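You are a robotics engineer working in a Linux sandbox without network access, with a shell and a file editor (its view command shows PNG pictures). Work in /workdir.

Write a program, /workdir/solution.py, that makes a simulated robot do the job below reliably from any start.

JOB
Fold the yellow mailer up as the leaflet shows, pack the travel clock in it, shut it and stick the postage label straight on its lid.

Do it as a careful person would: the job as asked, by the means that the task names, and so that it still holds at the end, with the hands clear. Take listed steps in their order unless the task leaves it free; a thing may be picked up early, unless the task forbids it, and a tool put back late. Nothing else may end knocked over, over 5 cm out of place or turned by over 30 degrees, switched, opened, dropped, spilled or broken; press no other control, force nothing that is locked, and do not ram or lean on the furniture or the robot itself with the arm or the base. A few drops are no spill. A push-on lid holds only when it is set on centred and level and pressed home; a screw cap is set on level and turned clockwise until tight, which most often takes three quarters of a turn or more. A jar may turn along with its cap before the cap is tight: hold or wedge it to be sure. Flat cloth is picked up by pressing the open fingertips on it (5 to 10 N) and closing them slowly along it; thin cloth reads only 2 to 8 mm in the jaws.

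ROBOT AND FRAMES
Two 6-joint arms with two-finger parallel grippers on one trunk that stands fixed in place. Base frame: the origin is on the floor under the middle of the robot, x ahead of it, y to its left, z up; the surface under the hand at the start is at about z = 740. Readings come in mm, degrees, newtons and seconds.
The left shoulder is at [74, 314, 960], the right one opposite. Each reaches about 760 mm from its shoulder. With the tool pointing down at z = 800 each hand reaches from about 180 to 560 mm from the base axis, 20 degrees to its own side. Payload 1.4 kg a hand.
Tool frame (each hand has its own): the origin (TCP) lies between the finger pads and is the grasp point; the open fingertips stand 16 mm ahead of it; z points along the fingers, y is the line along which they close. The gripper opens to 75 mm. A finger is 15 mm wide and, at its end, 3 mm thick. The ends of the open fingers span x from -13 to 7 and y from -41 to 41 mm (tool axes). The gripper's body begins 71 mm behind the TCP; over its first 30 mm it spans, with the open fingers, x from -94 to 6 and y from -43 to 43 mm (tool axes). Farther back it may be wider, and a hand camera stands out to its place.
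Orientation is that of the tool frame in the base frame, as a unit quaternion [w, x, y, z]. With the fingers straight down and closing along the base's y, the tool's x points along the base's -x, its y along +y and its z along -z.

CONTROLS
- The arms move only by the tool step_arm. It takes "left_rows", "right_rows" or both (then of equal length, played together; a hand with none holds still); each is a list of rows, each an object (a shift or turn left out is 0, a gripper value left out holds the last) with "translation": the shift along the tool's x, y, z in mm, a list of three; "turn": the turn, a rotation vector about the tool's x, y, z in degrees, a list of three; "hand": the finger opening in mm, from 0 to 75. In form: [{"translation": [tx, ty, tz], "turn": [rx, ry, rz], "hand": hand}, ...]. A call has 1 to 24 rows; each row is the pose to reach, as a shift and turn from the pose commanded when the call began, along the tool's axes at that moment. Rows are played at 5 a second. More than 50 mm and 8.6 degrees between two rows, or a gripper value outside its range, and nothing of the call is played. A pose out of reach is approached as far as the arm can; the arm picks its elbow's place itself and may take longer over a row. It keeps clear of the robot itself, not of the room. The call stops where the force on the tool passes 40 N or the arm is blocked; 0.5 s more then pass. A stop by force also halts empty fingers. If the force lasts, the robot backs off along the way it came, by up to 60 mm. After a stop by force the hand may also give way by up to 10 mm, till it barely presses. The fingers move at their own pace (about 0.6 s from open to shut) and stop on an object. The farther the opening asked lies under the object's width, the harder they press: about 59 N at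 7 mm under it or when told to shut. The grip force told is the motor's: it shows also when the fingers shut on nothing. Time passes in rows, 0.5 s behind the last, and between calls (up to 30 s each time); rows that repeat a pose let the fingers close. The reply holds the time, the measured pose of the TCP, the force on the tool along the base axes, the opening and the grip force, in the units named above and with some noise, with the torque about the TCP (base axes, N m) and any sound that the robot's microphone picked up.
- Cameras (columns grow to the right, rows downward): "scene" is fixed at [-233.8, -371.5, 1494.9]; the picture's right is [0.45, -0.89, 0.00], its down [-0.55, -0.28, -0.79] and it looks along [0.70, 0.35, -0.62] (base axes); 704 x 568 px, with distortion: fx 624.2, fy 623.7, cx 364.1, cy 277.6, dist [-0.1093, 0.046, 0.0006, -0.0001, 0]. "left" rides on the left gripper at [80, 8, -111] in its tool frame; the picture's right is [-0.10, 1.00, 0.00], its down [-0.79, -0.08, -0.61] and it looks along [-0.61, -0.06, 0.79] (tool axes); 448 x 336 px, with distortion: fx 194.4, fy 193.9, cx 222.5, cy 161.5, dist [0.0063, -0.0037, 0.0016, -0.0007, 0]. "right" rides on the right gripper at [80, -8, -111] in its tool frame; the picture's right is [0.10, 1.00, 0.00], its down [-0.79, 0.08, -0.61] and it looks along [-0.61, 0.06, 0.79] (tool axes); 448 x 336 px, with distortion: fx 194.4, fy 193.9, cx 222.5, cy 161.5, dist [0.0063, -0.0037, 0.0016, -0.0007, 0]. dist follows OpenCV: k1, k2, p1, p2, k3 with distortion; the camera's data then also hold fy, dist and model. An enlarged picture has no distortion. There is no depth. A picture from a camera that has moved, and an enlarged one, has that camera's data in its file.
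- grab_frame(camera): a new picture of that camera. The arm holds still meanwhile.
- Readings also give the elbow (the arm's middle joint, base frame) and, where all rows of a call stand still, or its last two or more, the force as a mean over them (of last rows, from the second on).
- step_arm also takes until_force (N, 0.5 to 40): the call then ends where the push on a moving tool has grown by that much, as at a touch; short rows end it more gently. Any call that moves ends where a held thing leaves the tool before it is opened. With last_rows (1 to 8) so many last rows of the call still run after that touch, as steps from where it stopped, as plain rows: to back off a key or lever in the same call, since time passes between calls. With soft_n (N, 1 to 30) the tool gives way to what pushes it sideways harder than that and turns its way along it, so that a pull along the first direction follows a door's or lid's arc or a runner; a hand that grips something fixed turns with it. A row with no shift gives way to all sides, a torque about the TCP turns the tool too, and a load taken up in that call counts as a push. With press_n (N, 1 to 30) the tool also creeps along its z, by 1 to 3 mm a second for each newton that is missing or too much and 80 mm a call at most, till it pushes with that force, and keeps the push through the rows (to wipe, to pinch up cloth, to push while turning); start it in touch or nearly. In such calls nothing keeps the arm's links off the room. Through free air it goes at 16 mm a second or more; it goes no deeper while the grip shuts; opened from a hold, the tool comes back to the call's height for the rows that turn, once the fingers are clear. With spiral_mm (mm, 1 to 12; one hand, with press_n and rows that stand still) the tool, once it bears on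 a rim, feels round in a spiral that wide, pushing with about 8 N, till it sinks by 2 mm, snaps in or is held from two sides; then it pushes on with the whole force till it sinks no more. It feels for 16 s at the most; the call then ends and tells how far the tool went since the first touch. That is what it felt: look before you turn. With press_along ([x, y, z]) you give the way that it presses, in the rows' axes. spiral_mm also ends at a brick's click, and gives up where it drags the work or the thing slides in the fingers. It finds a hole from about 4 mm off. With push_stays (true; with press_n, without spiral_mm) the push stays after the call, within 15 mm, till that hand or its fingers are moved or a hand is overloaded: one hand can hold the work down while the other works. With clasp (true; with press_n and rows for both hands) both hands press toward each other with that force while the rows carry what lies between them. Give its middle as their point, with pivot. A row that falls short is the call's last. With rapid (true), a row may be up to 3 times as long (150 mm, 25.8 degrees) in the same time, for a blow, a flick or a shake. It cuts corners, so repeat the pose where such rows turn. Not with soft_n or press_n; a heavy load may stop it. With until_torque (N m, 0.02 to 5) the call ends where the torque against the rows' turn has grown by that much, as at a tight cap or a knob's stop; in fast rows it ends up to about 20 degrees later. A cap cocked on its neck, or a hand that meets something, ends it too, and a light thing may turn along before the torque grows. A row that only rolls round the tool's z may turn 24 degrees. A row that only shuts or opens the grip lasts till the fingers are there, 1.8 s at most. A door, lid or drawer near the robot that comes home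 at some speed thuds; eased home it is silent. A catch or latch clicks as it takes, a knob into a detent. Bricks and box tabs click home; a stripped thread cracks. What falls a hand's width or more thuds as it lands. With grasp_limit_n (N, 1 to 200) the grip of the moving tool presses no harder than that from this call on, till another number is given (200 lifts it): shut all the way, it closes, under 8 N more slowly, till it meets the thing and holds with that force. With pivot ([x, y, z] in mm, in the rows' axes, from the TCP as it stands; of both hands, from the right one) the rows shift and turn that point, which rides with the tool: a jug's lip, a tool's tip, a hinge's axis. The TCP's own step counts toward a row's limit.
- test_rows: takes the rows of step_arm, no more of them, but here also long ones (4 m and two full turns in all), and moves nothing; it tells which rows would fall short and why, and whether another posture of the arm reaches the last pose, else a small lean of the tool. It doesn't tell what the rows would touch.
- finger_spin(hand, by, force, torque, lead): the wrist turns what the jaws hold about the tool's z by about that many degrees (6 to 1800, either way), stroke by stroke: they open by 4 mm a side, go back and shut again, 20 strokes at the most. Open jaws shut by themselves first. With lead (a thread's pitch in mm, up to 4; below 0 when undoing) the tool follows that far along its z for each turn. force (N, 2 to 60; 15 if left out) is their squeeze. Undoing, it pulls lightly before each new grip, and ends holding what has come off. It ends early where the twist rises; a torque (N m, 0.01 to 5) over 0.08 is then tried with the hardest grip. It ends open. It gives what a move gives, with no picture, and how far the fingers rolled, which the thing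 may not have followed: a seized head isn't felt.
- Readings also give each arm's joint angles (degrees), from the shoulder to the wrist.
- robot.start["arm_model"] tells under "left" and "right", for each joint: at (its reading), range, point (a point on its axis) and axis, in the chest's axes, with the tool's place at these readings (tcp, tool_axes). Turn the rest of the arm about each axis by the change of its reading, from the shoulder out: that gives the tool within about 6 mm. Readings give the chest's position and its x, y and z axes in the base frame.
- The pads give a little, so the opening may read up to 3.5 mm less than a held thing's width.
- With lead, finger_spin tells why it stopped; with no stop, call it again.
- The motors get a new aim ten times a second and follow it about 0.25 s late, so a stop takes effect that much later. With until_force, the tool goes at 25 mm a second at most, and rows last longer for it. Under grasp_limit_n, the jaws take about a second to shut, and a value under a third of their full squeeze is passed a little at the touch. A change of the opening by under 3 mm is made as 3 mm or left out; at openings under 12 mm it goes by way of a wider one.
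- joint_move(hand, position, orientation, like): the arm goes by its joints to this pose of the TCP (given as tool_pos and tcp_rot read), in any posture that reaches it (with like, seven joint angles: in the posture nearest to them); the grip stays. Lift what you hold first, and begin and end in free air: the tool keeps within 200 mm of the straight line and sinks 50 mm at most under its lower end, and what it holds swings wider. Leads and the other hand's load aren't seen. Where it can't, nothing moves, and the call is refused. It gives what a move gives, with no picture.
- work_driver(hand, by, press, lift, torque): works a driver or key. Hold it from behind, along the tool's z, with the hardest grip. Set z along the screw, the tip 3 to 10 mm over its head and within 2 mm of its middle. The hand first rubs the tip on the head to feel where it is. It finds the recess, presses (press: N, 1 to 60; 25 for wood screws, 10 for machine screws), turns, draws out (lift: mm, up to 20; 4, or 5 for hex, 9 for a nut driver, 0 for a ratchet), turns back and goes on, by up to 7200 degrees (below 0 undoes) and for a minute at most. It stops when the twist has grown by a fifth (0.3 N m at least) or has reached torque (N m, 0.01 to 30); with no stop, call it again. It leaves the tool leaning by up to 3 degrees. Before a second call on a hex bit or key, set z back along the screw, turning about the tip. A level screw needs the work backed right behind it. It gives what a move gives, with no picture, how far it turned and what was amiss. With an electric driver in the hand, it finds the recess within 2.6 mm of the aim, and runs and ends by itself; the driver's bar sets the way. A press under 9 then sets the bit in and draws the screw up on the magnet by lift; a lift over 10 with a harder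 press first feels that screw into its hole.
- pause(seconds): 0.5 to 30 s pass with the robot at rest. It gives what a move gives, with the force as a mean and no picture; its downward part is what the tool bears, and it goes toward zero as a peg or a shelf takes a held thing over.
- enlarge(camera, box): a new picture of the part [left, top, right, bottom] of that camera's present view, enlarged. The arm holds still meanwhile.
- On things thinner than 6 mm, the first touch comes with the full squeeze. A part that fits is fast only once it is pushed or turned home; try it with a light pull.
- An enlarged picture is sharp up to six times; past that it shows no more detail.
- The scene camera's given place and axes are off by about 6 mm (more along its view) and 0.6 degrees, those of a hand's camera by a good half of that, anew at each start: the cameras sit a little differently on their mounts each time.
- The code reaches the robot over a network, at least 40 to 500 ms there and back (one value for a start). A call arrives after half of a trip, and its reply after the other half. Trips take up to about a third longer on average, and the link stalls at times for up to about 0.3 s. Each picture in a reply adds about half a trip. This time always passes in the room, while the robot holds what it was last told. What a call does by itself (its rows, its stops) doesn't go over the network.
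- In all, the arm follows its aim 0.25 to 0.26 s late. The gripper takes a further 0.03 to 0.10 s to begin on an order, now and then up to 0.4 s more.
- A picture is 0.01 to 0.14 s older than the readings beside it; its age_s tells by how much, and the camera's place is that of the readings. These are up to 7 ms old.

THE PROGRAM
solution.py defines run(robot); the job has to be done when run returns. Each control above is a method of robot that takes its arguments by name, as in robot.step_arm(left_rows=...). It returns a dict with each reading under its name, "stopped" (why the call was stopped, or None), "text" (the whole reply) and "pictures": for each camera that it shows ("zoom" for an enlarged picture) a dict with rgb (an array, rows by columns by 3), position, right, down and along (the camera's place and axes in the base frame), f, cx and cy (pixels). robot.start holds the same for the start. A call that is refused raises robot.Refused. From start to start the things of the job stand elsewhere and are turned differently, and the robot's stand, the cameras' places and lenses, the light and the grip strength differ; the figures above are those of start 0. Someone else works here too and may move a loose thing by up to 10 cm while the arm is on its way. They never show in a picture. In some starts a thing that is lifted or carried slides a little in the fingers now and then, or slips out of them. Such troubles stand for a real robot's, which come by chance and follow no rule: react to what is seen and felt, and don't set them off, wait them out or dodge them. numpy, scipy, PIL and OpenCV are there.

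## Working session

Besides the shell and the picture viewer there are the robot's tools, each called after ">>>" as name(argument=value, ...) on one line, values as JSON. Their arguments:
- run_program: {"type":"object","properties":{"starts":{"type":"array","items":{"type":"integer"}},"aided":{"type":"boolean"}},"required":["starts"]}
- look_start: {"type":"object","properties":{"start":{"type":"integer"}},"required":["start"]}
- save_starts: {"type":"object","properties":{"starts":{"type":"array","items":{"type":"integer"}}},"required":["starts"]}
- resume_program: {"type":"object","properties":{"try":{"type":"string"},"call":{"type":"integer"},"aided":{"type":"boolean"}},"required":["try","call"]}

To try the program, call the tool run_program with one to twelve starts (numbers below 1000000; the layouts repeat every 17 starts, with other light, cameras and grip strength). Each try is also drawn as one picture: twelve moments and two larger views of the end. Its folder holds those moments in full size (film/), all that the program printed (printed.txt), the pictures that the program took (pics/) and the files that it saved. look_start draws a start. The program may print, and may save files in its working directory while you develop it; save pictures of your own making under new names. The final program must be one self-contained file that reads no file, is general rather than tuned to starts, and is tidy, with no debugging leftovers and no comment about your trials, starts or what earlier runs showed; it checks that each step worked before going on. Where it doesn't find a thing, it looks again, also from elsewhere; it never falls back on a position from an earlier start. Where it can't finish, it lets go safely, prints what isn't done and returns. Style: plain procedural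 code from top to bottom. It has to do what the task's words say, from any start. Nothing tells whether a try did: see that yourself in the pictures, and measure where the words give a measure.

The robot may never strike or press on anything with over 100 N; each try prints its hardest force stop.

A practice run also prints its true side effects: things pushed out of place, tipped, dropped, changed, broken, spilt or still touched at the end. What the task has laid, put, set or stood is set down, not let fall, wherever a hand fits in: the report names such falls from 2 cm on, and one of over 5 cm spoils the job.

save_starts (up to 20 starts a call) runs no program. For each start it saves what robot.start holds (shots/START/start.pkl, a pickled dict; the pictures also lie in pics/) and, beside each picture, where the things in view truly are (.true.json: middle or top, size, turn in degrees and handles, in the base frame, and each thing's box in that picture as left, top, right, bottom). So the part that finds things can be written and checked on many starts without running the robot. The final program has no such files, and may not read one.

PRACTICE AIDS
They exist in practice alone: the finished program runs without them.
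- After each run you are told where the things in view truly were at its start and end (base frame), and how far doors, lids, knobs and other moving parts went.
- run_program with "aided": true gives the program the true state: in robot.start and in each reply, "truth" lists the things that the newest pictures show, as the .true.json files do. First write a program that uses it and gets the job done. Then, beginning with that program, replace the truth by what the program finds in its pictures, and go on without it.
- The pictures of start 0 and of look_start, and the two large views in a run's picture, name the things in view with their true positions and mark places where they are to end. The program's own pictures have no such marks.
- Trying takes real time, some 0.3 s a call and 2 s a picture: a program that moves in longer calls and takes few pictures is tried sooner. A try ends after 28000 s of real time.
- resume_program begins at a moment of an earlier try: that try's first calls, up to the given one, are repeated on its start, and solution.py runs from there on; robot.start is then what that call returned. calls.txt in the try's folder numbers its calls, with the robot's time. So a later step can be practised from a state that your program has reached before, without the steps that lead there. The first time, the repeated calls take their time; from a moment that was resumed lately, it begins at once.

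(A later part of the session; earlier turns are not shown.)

```bash
cd /workdir && ls && wc -l src/*.py dev/*.py && cat src/a_geom.py src/b_arm.py
```

```text
dev
dry
mk
nt
pics
runs
shots
show
solution.py
src
start0
  105 src/a_geom.py
  247 src/b_arm.py
   57 src/c_vis.py
  134 src/d_blank.py
  107 src/e_cal.py
  172 src/f_fit.py
  267 src/g_fold.py
   82 src/h_shut.py
   98 dev/base.py
  240 dev/devtools.py
   33 dev/e1.py
   22 dev/kin.py
   29 dev/lay.py
   15 dev/m.py
   16 dev/m2.py
   15 dev/m3.py
   18 dev/m4.py
   36 dev/off.py
   19 dev/rect.py
   11 dev/t.py
   15 dev/util.py
   42 dev/vis0.py
   18 dev/x.py
 1798 total
import re

import cv2
import numpy as np
from scipy.ndimage import map_coordinates
from scipy.optimize import least_squares
from scipy.spatial.transform import Rotation

SIDES = ('left', 'right')
SIGN = {'left': -1, 'right': 1}
OTHER = {'left': 'right', 'right': 'left'}
X, Y, Z = np.eye(3)
TABLE = 740.0
TIP = np.array([0.0, 0.0, 16.0])
S = {}


class Failed(Exception):
    """A step of the job could not be done."""


# ---------------------------------------------------------------- geometry

def unit(v):
    v = np.asarray(v, float)
    return v / np.linalg.norm(v)


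def cosd(a):
    return np.cos(np.radians(a))


def sind(a):
    return np.sin(np.radians(a))


def rot(axis, degrees):
    return cv2.Rodrigues(unit(axis) * np.radians(degrees))[0]


def rotvec(R):
    """Rotation vector in degrees."""
    return np.degrees(Rotation.from_matrix(R).as_rotvec())


def pose(p=(0, 0, 0), R=None):
    T = np.eye(4)
    T[:3, 3] = p
    if R is not None:
        T[:3, :3] = R
    return T


def inv(T):
    return pose(-T[:3, :3].T @ T[:3, 3], T[:3, :3].T)


def apply(T, points):
    return np.asarray(points, float) @ T[:3, :3].T + T[:3, 3]


def twist(d):
    """Pose from a shift (mm) and a rotation vector (degrees)."""
    return pose(d[:3], cv2.Rodrigues(np.radians(np.asarray(d[3:6], float)))[0])


def untwist(T):
    return np.r_[T[:3, 3], rotvec(T[:3, :3])]


def about(point, axis, degrees):
    R = rot(axis, degrees)
    return pose(np.asarray(point, float) - R @ np.asarray(point, float), R)


def flat(x, y, yaw, z=TABLE):
    return pose([x, y, z], rot(Z, yaw))


def yaw_of(T):
    return np.degrees(np.arctan2(T[1, 0], T[0, 0]))


def wrap(angle, period=360):
    return (angle + period / 2) % period - period / 2


def axes(z, x=None, y=None):
    """Tool orientation from its z axis and the rough direction of its x or y axis."""
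    z = unit(z)
    x = np.cross(y, z) if x is None else np.asarray(x, float)
    x = unit(x - z * np.dot(x, z))
    return np.stack([x, np.cross(z, x), z], 1)


def tip_at(p, R, point=TIP):
    """Tool pose that puts a point of the tool at p."""
    return pose(np.asarray(p, float) - R @ np.asarray(point, float), R)


def between(A, B, t):
    R = A[:3, :3] @ cv2.Rodrigues(np.radians(t * rotvec(A[:3, :3].T @ B[:3, :3])))[0]
    return tip_at((1 - t) * apply(A, TIP) + t * apply(B, TIP), R)


# ---------------------------------------------------------------- arms

JOINTS = [0, 1, 3, 4, 5, 6]
STIFFNESS = np.array([80, 80, 80, 10, 10, 10.])
# An arm's calibration: joint offsets, base pose, camera mount, sag per N m, link stretch.
CAL_SPREAD = np.r_[1, 1.5, 1.5, 2, 2, 3, 8, 5, 4, .4, .5, .4, 3, 3, 3, .3, .4, .3, .1, .15, .8, .4, .7, .7]


def chain(side, q, stretch=(0, 0)):
    """Tool pose, joint points and joint axes of the nominal arm."""
    m = S['model'][side]
    T, points, directions = pose(S['chest']), [], []
    for k in range(6):
        if k in (2, 3):
            T = T @ pose(stretch[k - 2] * unit(m['point'][k] - m['point'][k - 1]))
        points.append(apply(T, m['point'][k]))
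        directions.append(T[:3, :3] @ m['axis'][k])
        T = T @ about(m['point'][k], m['axis'][k], q[k] - m['at'][k])
    return T @ m['tool'], np.array(points), np.array(directions)


def weight_torque(side, q):
    """Rough torque of the arm's own weight on each joint."""
    T, p, a = chain(side, q)
    centres = np.array([p[0], (p[1] + p[2]) / 2, (p[2] + p[3]) / 2, p[4], p[5], apply(T, [-44, 0, -85])])
    weights = np.array([0, 1.47, .98, .47, .4, .7]) * 9.81e-3
    levers = [weights[k:] @ (centres[k:] - p[k]) for k in range(6)]
    return np.array([r[0] * a[k, 1] - r[1] * a[k, 0] for k, r in enumerate(levers)])


def true_chain(side, q, cal, torque):
    T, p, a = chain(side, q + cal[:6] + np.r_[0, cal[18:22], 0] * torque, cal[22:24])
    shoulder = pose(p[0])
    B = shoulder @ twist(cal[6:12]) @ inv(shoulder)
    return B @ T, apply(B, p), a @ B[:3, :3].T


def solve(side, goal, q):
    """Joint readings at which the tool truly stands at the goal, and how far it falls short."""
    m = S['model'][side]
    q = np.array(q, float)
    for _ in range(25):
        T, p, a = true_chain(side, q, S['cal'][side], weight_torque(side, q))
        tip = apply(T, TIP)
        miss = np.r_[apply(goal, TIP) - tip, rotvec(goal[:3, :3] @ T[:3, :3].T)]
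        jac = np.c_[np.radians(np.cross(a, tip - p)), a].T
        for _ in range(2):
            step = np.linalg.solve(jac.T @ jac + 1e-3 * np.eye(6), jac.T @ miss)
            jac = jac * ~(((q <= m['low']) & (step < 0)) | ((q >= m['high']) & (step > 0)))
        step *= min(1, 15 / max(np.abs(step).max(), 1e-9))
        q, before = np.clip(q + step, m['low'], m['high']), q
        if np.abs(q - before).max() < .05:
            break
    return q, np.linalg.norm(miss)


def joints(side):
    return np.array(S['reply'][side + '_joint angles'], float)[JOINTS]


def read_pose(side):
    w, x, y, z = S['reply'][side + '_tcp_rot']
    return pose(S['reply'][side + '_tool_pos'], Rotation.from_quat([x, y, z, w]).as_matrix())


def tool(side):
    """Where the tool truly is, by the readings and the calibration."""
    q = joints(side)
    return true_chain(side, q, S['cal'][side], weight_torque(side, q))[0] @ inv(chain(side, q)[0]) @ read_pose(side)


def opening(side):
    return S['reply'][side + '_opening']


def resync(side):
    S['cmd'][side] = read_pose(side)
    S['q'][side] = joints(side)
    S['aim'][side] = tool(side)
    S['push'][side] = np.zeros(3)


def begin(robot):
    start = robot.start
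    S.update(robot=robot, reply=start, chest=np.round(start['chest position']), sounds='')
    for key in ('model', 'cal', 'mount', 'cmd', 'q', 'aim', 'hand', 'way', 'lag', 'lags', 'push', 'angles'):
        S[key] = {}
    for side in SIDES:
        m = start['arm_model'][side]
        limits = np.array(m['range'], float)[JOINTS]
        S['model'][side] = {
            'at': np.array(m['at'], float)[JOINTS], 'point': np.array(m['point'], float)[JOINTS],
            'axis': np.array([unit(m['axis'][j]) for j in JOINTS]), 'low': limits[:, 0] + [3, 3, 24, 3, 3, 3],
            'high': limits[:, 1] - 3,
            'tool': pose(m['tcp'], Rotation.from_matrix(np.array(m['tool_axes']).T).as_matrix())}
        S['cal'][side] = np.zeros(len(CAL_SPREAD))
        S['mount'][side] = inv(read_pose(side)) @ camera_pose(start['pictures'][side])
        S['hand'][side] = opening(side)
        S['way'][side] = np.zeros(6)
        S['lag'][side] = np.zeros((3, 6))
        S['lags'][side] = []
        resync(side)


def command(side, goal, push):
    """The pose to command so that the soft arm comes to rest at the goal, its fingertips pushing with that force."""
    q = solve(side, goal, S['q'][side])[0]
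    S['way'][side] = np.clip(S['way'][side] + (q - S['q'][side]) / .15, -1, 1)
    S['q'][side] = q
    friction, sag, bias = S['lag'][side]
    T, p, a = chain(side, q)
    strain = np.degrees(np.cross(a, apply(T, TIP) - p) @ push / 1000 / STIFFNESS)
    return chain(side, q + friction * S['way'][side] + sag * weight_torque(side, q) + bias + strain)[0]


def learn_lag(side):
    """With the arm at rest in free air, update its joints' friction and sag."""
    q = joints(side)
    T, p, a = chain(side, q)
    now, cmd = read_pose(side), S['cmd'][side]
    jac = np.c_[np.radians(np.cross(a, now[:3, 3] - p)), a].T
    behind = np.linalg.solve(jac, np.r_[cmd[:3, 3] - now[:3, 3], rotvec(cmd[:3, :3] @ now[:3, :3].T)])
    S['lags'][side].append((behind, S['way'][side].copy(), weight_torque(side, q)))
    behind, way, torque = map(np.array, zip(*S['lags'][side]))
    for k in range(6):
        A = np.r_[np.c_[way[:, k], torque[:, k], np.ones(len(way))], np.diag([.7, .5, 1.])]
        S['lag'][side][:, k] = np.linalg.lstsq(A, np.r_[np.clip(behind[:, k], -2.5, 2.5), .15, 0, 0], rcond=None)[0]


def play(paths, carrying=False, **options):
    """Play paths (side: list of (true pose, opening, push)) together. False if the robot stopped early."""
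    count = max(map(len, paths.values()))
    steps, last = [], dict(S['cmd'])
    for i in range(count):
        goals = {side: path[min(i, len(path) - 1)] for side, path in paths.items()}
        cmds = {side: command(side, goals[side][0], goals[side][2]) for side in paths}
        planned(goals)
        moves = [untwist(inv(last[side]) @ cmds[side]) for side in paths]
        parts = 1 + int(max(max(np.linalg.norm(d[:3]) / 47, np.linalg.norm(d[3:]) / 8.3) for d in moves))
        for k in range(1, parts + 1):
            steps.append({side: (between(last[side], cmds[side], k / parts), goals[side][1]) for side in paths})
        last.update(cmds)
    for side in paths:
        S['aim'][side], _, S['push'][side] = paths[side][-1]
    while steps:
        batch = steps[:24 if len(steps) <= 24 else 20]
        rows = {side + '_rows': [] for side in paths}
        for side in paths:
            for step in batch:
                d, hand = untwist(inv(S['cmd'][side]) @ step[side][0]), step[side][1]
                row = {'translation': d[:3].tolist(), 'turn': d[3:].tolist()}
                if hand is not None:
                    row['hand'] = S['hand'][side] = float(np.clip(hand, 0, 75))
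                rows[side + '_rows'].append(row)
        S['reply'] = S['robot'].step_arm(**rows, **options)
        for side in paths:
            S['cmd'][side] = batch[-1][side][0]
        heard()
        parted = re.search(r'row (\d+) \((\w+) hand\): the held thing left', S['reply']['stopped'] or '')
        if parted and not carrying:
            S['cmd'].update({side: read_pose(side) for side in paths})
            batch = batch[:min(int(parted[1]), len(steps) - 1)]
        elif S['reply']['stopped'] or 'out of reach' in S['reply']['text']:
            note('STOPPED', S['reply']['stopped'], S['reply']['text'].partition('as the arm can: ')[2].split('\n')[0])
            for side in paths:
                resync(side)
            return False
        steps = steps[len(batch):]
    return True


def move(left=None, right=None, hands=(None, None), pushes=(None, None), mm=35, rows=1, hold=0, **options):
    """Move either or both tools through a pose or a list of poses, at most mm a row and at least rows a leg.

    A pose in a list may be a tuple (pose, push) or (pose, push, opening). Pushes are in the mailer's axes."""
    ways = {}
    for side, way, hand, push in zip(SIDES, (left, right), hands, pushes):
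        if way is not None:
            ways[side] = [(S['aim'][side], S['push'][side], None)]
            for stop in way if isinstance(way, list) else [way]:
                T, force, gap = (stop + (hand,))[:3] if isinstance(stop, tuple) else (stop, push, hand)
                ways[side].append((T, np.zeros(3) if force is None else S['M'][:3, :3] @ force, gap))
    paths = {side: [] for side in ways}
    for i in range(1, max(map(len, ways.values()))):
        legs = {side: (way[min(i - 1, len(way) - 1)], way[min(i, len(way) - 1)]) for side, way in ways.items()}
        count = max(rows, 1 + int(max(max(np.linalg.norm(apply(b[0], TIP) - apply(a[0], TIP)) / (mm + .01),
                                          np.linalg.norm(untwist(inv(a[0]) @ b[0])[3:]) / 7.6) for a, b in legs.values())))
        for side, (a, b) in legs.items():
            paths[side] += [(between(a[0], b[0], t), b[2], a[1] + t * (b[1] - a[1])) for t in np.arange(1, count + 1) / count]
    return play({side: path + path[-1:] * hold for side, path in paths.items()}, **options)


def go(side, way, hand=None, push=None, **options):
    return move(**{side: way}, hands=(hand, hand), pushes=(push, push), **options)


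def grip(side, hand, rows=2, **options):
    return play({side: [(S['aim'][side], hand, S['push'][side])] * rows}, **options)


def settle(side, goal, tolerance=.7, tries=3):
    """Correct the tool in free air until the readings put it at the goal."""
    for _ in range(tries):
        miss = apply(goal, TIP) - apply(tool(side), TIP)
        if np.linalg.norm(miss) < tolerance:
            return
        way = S['way'][side].copy()
        go(side, pose(.7 * miss) @ S['aim'][side])


def wait(seconds):
    S['reply'] = S['robot'].pause(seconds=seconds)
    heard()


def hand_axes(side, heading, lean=0, tilt=0, roll=0):
    """Fingers down, leaning toward a heading (degrees inward from straight ahead), the camera behind them.

    A tilt turns the pad of the outer finger upward."""
    R = rot(Z, SIGN[side] * heading) @ rot(X, SIGN[side] * tilt) @ rot(Y, -lean) @ axes(-Z, x=-X)
    return R @ rot(Z, -SIGN[side] * roll)


def hand_parts(gap):
    """The hand's shape in the tool frame, as the corners of convex parts."""
    def block(xs, ys, zs):
        return [(x, y, z) for x in xs for y in ys for z in zs]
    sections = [(16.5, -3, 2), (-20, -37, 9), (-38, -53, 17), (-52, -90, 27), (-66, -90, 27)]
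    parts = [block((-92, 8), (-45, 45), (-66, -86)), block((-70, -18), (-26, 26), (-86, -200)),
             block((-18, 105), (-20, 20), (-104, -138))]
    for s in (-1, 1):
        parts += [[p for z, x, y in sections[k:k + 2] for p in block((x, 7.5), (s * gap / 2, s * (gap / 2 + y)), (z,))] for k in range(4)]
    return np.array(parts, float)



def wrist_points(side, T, gap=0):
    """Where the wrist would be with the tool at T; None if that is out of reach or the hand would meet the trunk."""
    q, short = solve(side, T, [SIGN[side] * 35, 50, 70, 60, 90, 0])
    corners = apply(T, hand_parts(gap).reshape(-1, 3))
    if short > 1 or ((corners[:, 0] < 170) & (corners[:, 2] < 855)).any():
        return None
    return np.r_[chain(side, q)[1][3:], apply(T, [[-44, 0, -70], [50, 0, -120]])]


def apart(a, b):
    return np.linalg.norm(a[:, None] - b, axis=2).min()
```

```bash
cd /workdir && cat src/g_fold.py
```

```text
# ---------------------------------------------------------------- folding

def own(side, p):
    """A point or direction in the mailer's frame, given with x toward the hand's own side."""
    return np.array([SIGN[side] * p[0], p[1], p[2]], float)


def pad(side, gap=0, x=6.5, z=17.4):
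    """A point on the outer finger's pad (the inner finger's with a negative gap); by default its foremost corner."""
    return np.array([x, -SIGN[side] * gap / 2, z])


def at(side, p, heading=90, lean=0, tilt=0, point=None):
    """Tool pose that puts a point of the tool at a place on the mailer (x toward the hand's own side)."""
    return S['M'] @ tip_at(own(side, p), rot(Z, 90) @ hand_axes(side, heading, lean, tilt), pad(side) if point is None else point)


def raised(T, height):
    return pose([0, 0, height]) @ T


def rise(side, height, hand=None):
    go(side, raised(S['aim'][side], height), hand)


def parked(side):
    return at(side, (165, -20, 135), 60, 25)


def shifted(T, x=0, y=0, z=0):
    """A pose shifted along the mailer's axes."""
    return pose(S['M'][:3, :3] @ [x, y, z]) @ T


def hold_down(side, x, y, gap=50, lean=40, force=16, heading=90, before=0):
    """Press the mailer on the table with both fingertips, coming down that much before the place."""
    T = at(side, (x, y, CARD), heading, lean)
    go(side, [shifted(T, 0, -before, 70), shifted(T, 0, -before, 12), raised(T, 8)], gap)
    go(side, [raised(T, -1), (T, -force * Z)], rows=3)


def let_up(side, height=70, before=0):
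    T = S['aim'][side]
    go(side, [(T, S['push'][side][2] / 2 * Z), T, raised(T, 3), raised(T, 8), shifted(T, 0, -before, 12), shifted(T, 0, -before, height)])


def catch_edge(side, x, y, heading, finger, gap, force):
    """Get a fingertip under a flat panel: press the pad on its edge and rock the finger on the table."""
    inward = finger * np.array([-cosd(heading), -sind(heading), 0])
    push = own(side, force * inward)

    def stance(past, z, lean=0, tilt=10, turn=10):
        return at(side, np.array([x, y, z]) + past * inward, heading + finger * turn, lean, finger * tilt, pad(side, finger * gap))
    go(side, [stance(-9, 50), stance(-7, 8)], gap)
    go(side, [stance(-7, -1), stance(2, -1), (stance(-1, 0), push - 2.5 * Z)], mm=4, rows=2)
    go(side, [(stance(-1, 0, 22, 10, 9), push - Z), (stance(1, 0, 38, 26, 0), push)])
    return inward


def turn_up(side, x, y, heading, finger, length, force, top, seconds=0, start=0):
    """Get a finger behind a panel's free edge, turn the panel up about its crease and let it spring back."""
    gap = 40
    inward = finger * np.array([-cosd(heading), -sind(heading), 0])

    def stance(a, load=1, back=0):
        out, along = sind(a) * Z - cosd(a) * inward, cosd(a) * Z + sind(a) * inward
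        p = np.array([x, y, CARD / 2]) + (length - back) * inward + (length - np.interp(a, [45, 85], [5, 10])) * out - 2 * along
        push = force * np.interp(a, [0, 130], [.75, 1.3]) * along - np.interp(a, [20, 45, 85], [3.5, 2.2, 0]) * out
        tilt = finger * np.interp(a, [50, 95, 130], [26, 0, -10])
        return at(side, p, heading, 38, tilt, pad(side, finger * gap)), own(side, load * push)
    if start < 10:
        catch_edge(side, x, y, heading, finger, gap, force + 3.6)
    else:
        first = max(start - 14, 5)
        outside = stance(first, 0, 9)[0]
        go(side, [raised(outside, 50), outside], gap)
        go(side, [stance(first, 0), stance(first + 3)], mm=6, rows=2)
    go(side, [stance(a) for a in np.linspace(max(25, start), top, int(top / 12))], mm=6)
    if seconds:
        wait(seconds)
    go(side, [stance(.85 * top, .6), stance(.7 * top, .3), stance(.55 * top, 0), stance(.35 * top, 0), stance(.35 * top, 0, 22)], rows=2)


def reach_axes(side, places):
    """An orientation, as upright as may be, in which the shut fingertips reach all these places."""
    for lean in (10, 0, 22, 34):
        for heading in (30, 60, 5):
            R = hand_axes(side, heading, lean)
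            if all(wrist_points(side, tip_at(p + z * Z, R)) is not None for p in places for z in (0, 70)):
                return R
    raise Failed('a place is out of reach of the %s hand' % side)


def slide_blank(goal):
    """Drag the flat blank to a place with two fingertips. It follows them by about 70 %, so go in strokes."""
    pairs = np.array([[(-110, 0, CARD), (110, 0, CARD)], [(0, 150, CARD), (0, -40, CARD)]])
    for _ in range(10):
        pair = max([*pairs, *pairs[:, ::-1]], key=lambda pair: (S['M'][:3, :3] @ (pair[0] - pair[1]))[1])
        here = apply(S['M'], pair)
        miss = np.linalg.norm(apply(goal, pair) - here, axis=1).max()
        if miss < 9:
            return
        ways = apply(between(S['M'], goal, min(1, 80 / miss)), pair) - here
        downs, strokes = [], []
        for side, p, d in zip(SIDES, here, ways):
            R = reach_axes(side, [p - .2 * d, p + 1.2 * d + 10 * unit(d)])
            A, B = tip_at(p - .2 * d, R, pad(side)), tip_at(p + 1.2 * d, R, pad(side))
            push = S['M'][:3, :3].T @ (2.2 * d / max(np.linalg.norm(d), 8) - 6 * Z)
            downs.append([raised(A, 60), raised(A, 8)])
            strokes.append([(A, -6 * Z), (A, push), (B, push), (B, -4 * Z), raised(B, 12)])
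        move(*downs, hands=(0, 0))
        move(*strokes, mm=15, rows=2)
        find_blank()
    raise Failed('the flat mailer could not be slid to the working place')


def raise_wing():
    move(at('left', (140, 110, 80), 10, 5, 10), at('right', (60, 150, 90), 90, 35))
    hold_down('right', 35, 155, 70, 35, 20)
    turn_up('left', 116.8, 154, 0, 1, 40.2, 2.4, 88)
    rise('left', 50)
    let_up('right', 70)


def break_creases():
    """Lift the blank by its left wing against the held front wall, then against the held floor."""
    def handle(a, crease=51.5, x=92, load=0):
        T = S['M'] @ about([0, crease, CARD / 2], X, a) @ inv(S['M']) @ on_panel('left wing', -x, 158)
        return T @ tip_at([0, 0, 0], rot(Z, 4) @ axes(X, x=-Y)), load * np.array([0, -sind(a), cosd(a)])
    hold_down('right', 30, -70, 14, 38, 20)
    go('left', [handle(0, x=135), handle(0)], 22, mm=20)
    grip('left', 0)
    go('left', [handle(a, -51.5, load=1) for a in (15, 30, 47, 47, 47)] + [handle(a, -51.5) for a in (32, 20)], mm=25)
    let_up('right', 50)
    go('left', handle(0), mm=25)
    hold_down('right', 0, 5, 50, 38, 16)
    go('left', [handle(a, load=1.8) for a in (15, 32, 50, 68)], mm=15, hold=10)
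    go('left', [handle(50), handle(33)], mm=15)
    grip('left', 22)
    go('left', handle(33, x=150))
    let_up('right', 90)


def twist_wing(side, angle, rest):
    """Take a wing of the upright lid by its faces and turn it to an angle, then back to where it will rest."""
    def handle(a, r=27):
        T = on_panel(name, SIGN[side] * (76.6 + r), 163, angles={name: a})
        return T @ pose(R=axes(own(side, (-1, -1, 0)), x=own(side, (1, -1, 0))))
    name = side + ' wing'
    now = S['angles'].get(name, 0)
    go(side, [raised(handle(now, 75), 15), handle(now)], 36)
    grip(side, 0)
    go(side, [handle(a) for a in np.linspace(now, angle, 9)[1:]], hold=8)
    go(side, [handle(a) for a in np.linspace(angle, rest, 4)[1:]])
    grip(side, 30)
    go(side, raised(handle(rest, 75), 15))


def set_back_wall():
    def behind(a, x=86):
        r, drop = (133, 20) if a < 90 else (113, 0)
        T = at('right', (x, 56 + r * cosd(a), r * sind(a) - drop), np.interp(a, [45, 90], [90, 100]), 38)
        return T, np.interp(a - rest, [0, 15, 100], [0, 1.6, 2.1]) * np.array([0, -sind(max(a, 90)), cosd(max(a, 90))])
    rest = S['angles']['back']
    first = pose(S['M'][:3, 1] * 16) @ behind(rest)[0]
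    move(at('left', (180, 0, 90), 90, 35), [at('right', (120, 40, 120), 90, 38), pose(S['M'][:3, :3] @ [25, 0, 55]) @ first])
    hold_down('left', 172, 0, 70, 35, 25)
    go('right', first, 0)
    go('right', [behind(a) for a in np.linspace(rest, 90, 5)], mm=15)
    go('right', [behind(a) for a in np.linspace(102, 148, 5)], mm=15)
    wait(7)
    go('right', [(behind(a)[0], None) for a in (130, 110, 90, 68)] + [behind(68, 140)[0]], mm=20)
    let_up('left')


def watch(side, target=(70, 0, 25), heading=45, lean=28, distance=120):
    """Tool pose from which the hand's camera sees a place past the fingertips."""
    return at(side, target, heading, lean, point=[0, 0, 16 + distance])


def set_front_wall():
    move(at('left', (100, -35, 90), 70, 34), at('right', (90, -70, 90), 90, 38))
    hold_down('left', 42, 11, 14, 36, 25, 70, 35)
    turn_up('right', 45, -99.6, 90, -1, 48.1, 4, 146, 7, S['angles']['front'])
    rise('right', 60)


def fold_ear(side, wall):
    """Sweep an ear far past its right angle with a fingertip, low down so that its wall stays put."""
    def stance(a, load=1, r=39):
        T = inv(S['M']) @ on_panel(name, SIGN[side] * (84.9 + r), np.interp(a, [0, 70], [63, 70]) * way, -2, {name: a})
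        if wall == 'back':
            posture = 0, np.interp(a, [0, 50], [0, 38]), 26
        else:
            posture = 88, np.interp(a, [0, 80], [20, 44]), np.interp(a, [60, 120], [-27, -12])
        return at(side, own(side, T[:3, 3]), *posture, pad(side, -gap, 3)), load * np.interp(a, [0, 15, 130], [0, 1, 1.5]) * T[:3, 2]
    name, way, gap = '%s %s ear' % (side, wall), 1 if wall == 'back' else -1, 0 if wall == 'back' else 32
    first = stance(-8, 0, 58)[0]
    go(side, [raised(first, 60), first, stance(-10, 0)], gap)
    go(side, [stance(a) for a in (0, 20, 40, 60, 80, 100, 116, 130)], rows=2)
    wait(7)
    go(side, [stance(115, .5), stance(90, 0), stance(65, 0), stance(45, 0), raised(stance(45)[0], 60)])


def right_walls(side):
    """Folding the ears has pushed the front and back walls outward: push them upright again."""
    outside = at(side, (66, -84, 36), 80, 34, -8)
    go(side, [raised(outside, 50), outside, (shifted(outside, 0, 29), 2 * Y), outside, raised(outside, 70)], 0, mm=20)
    edge = apply(inv(S['M']), on_panel('tuck', 0, 242)[:3, 3])
    behind = at(side, (55, edge[1] + 15, edge[2] - 16), 50, 25)
    go(side, [at(side, (110, -50, 215), 60, 25), raised(behind, 40), behind])
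    go(side, [at(side, (55, 40, 176), 50, 25), raised(behind, 4), raised(behind, 45), at(side, (130, -30, 215), 50, 25)], mm=25)


def raise_side_wall(side):
    turn_up(side, 193, 0, 0, 1, 104.5, 1.1, 95)
    rise(side, 60)


def rolling(side, outer, roll, tilt, force, gap, r=41, inward=0):
    """The hand with its inner fingertip on the inner wall, at these angles of the outer wall and of the roll."""
    top = min(.7 * roll, 75)
    T = inv(S['M']) @ on_panel(side + ' inner', SIGN[side] * (143.1 + r), 0, -2,
                               {side + ' outer': outer, side + ' top': top, side + ' inner': roll - top})
    return at(side, own(side, T[:3, 3]), 0, 34, tilt, pad(side, -gap)), force * T[:3, 2] - own(side, inward * X), gap


def roll_side_wall(side):
    """Stand the side wall up with the inner finger and roll it over the ears."""
    rest = S['angles'][side + ' outer']
    first = rolling(side, rest - 18, 0, 22, 0, 56, 56)
    go(side, [raised(first[0], 50), first], 56)
    go(side, [rolling(side, *p) for p in ((rest - 5, 0, 22, .5, 56, 41, 1), (70, 8, 20, 1.1, 56), (86, 16, 15, 1.2, 56))], mm=10)
    go(side, [rolling(side, 86, a, 15, f, 56) for a, f in ((50, 1.5), (75, 1.8), (95, 2), (110, 2.2), (125, 2.2))]
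       + [rolling(side, 88, 135, 10, 1, 45)], mm=6)


def pinch_side_wall(side):
    way = [rolling(side, 89, a, tilt, 1, gap) for a, tilt, gap in ((150, 6, 34), (162, 3, 26))]
    go(side, way + [(at(side, (84, 0, 11), 0, 33, 1), -2 * Z, gap) for gap in (18, 0)], rows=3)
    grip(side, 0, grasp_limit_n=30)


def stand_wall(side, wall):
    """Take the front or back wall by its ear and turn it upright."""
    def handle(a):
        R = axes(-way * own(side, (sind(lean), cosd(lean), 0)), x=way * own(side, X))
        return on_panel(ear, SIGN[side] * (124 + 3 * way), 69 * way, angles={wall: a, ear: 68}) @ tip_at([0, 0, 0], R, pad(side))
    way, now, ear = 1 if wall == 'back' else -1, S['angles'][wall], '%s %s ear' % (side, wall)
    lean = 31 + 12 * way
    go(side, [handle(90) @ pose(-50 * Z), handle(now)], 30)
    grip(side, 0)
    go(side, [(handle(a), -f * Z) for a, f in ((now, 3), ((now + 90) / 2, 8), (91, 10), (90, 1))], rows=2)
    grip(side, 22)
    go(side, handle(90) @ pose(-50 * Z))


def seat_tab(side):
    """Rock the pinch inward: the inner fingertip rubs the inner wall down until its tab sits in the slot."""
    def stance(a, gap=None):
        return at(side, (80, -3, 11 - a / 8), 0, 31, -a, pad(side, -(gap or 9 + .6 * a)))
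    go(side, (S['aim'][side], -6 * Z), rows=3, grasp_limit_n=20)
    for a in (8, 15, 20):
        go(side, (stance(a), own(side, (2, 0, -9))), rows=4)
    go(side, (stance(20), own(side, (0, 0, -3))), 27, rows=3)
    go(side, stance(20, 34), 42, rows=2, grasp_limit_n=200)
    go(side, [at(side, (84, -5, 40), 0, 34, -5), at(side, (86, -5, 75), 0, 34)], 50)
```

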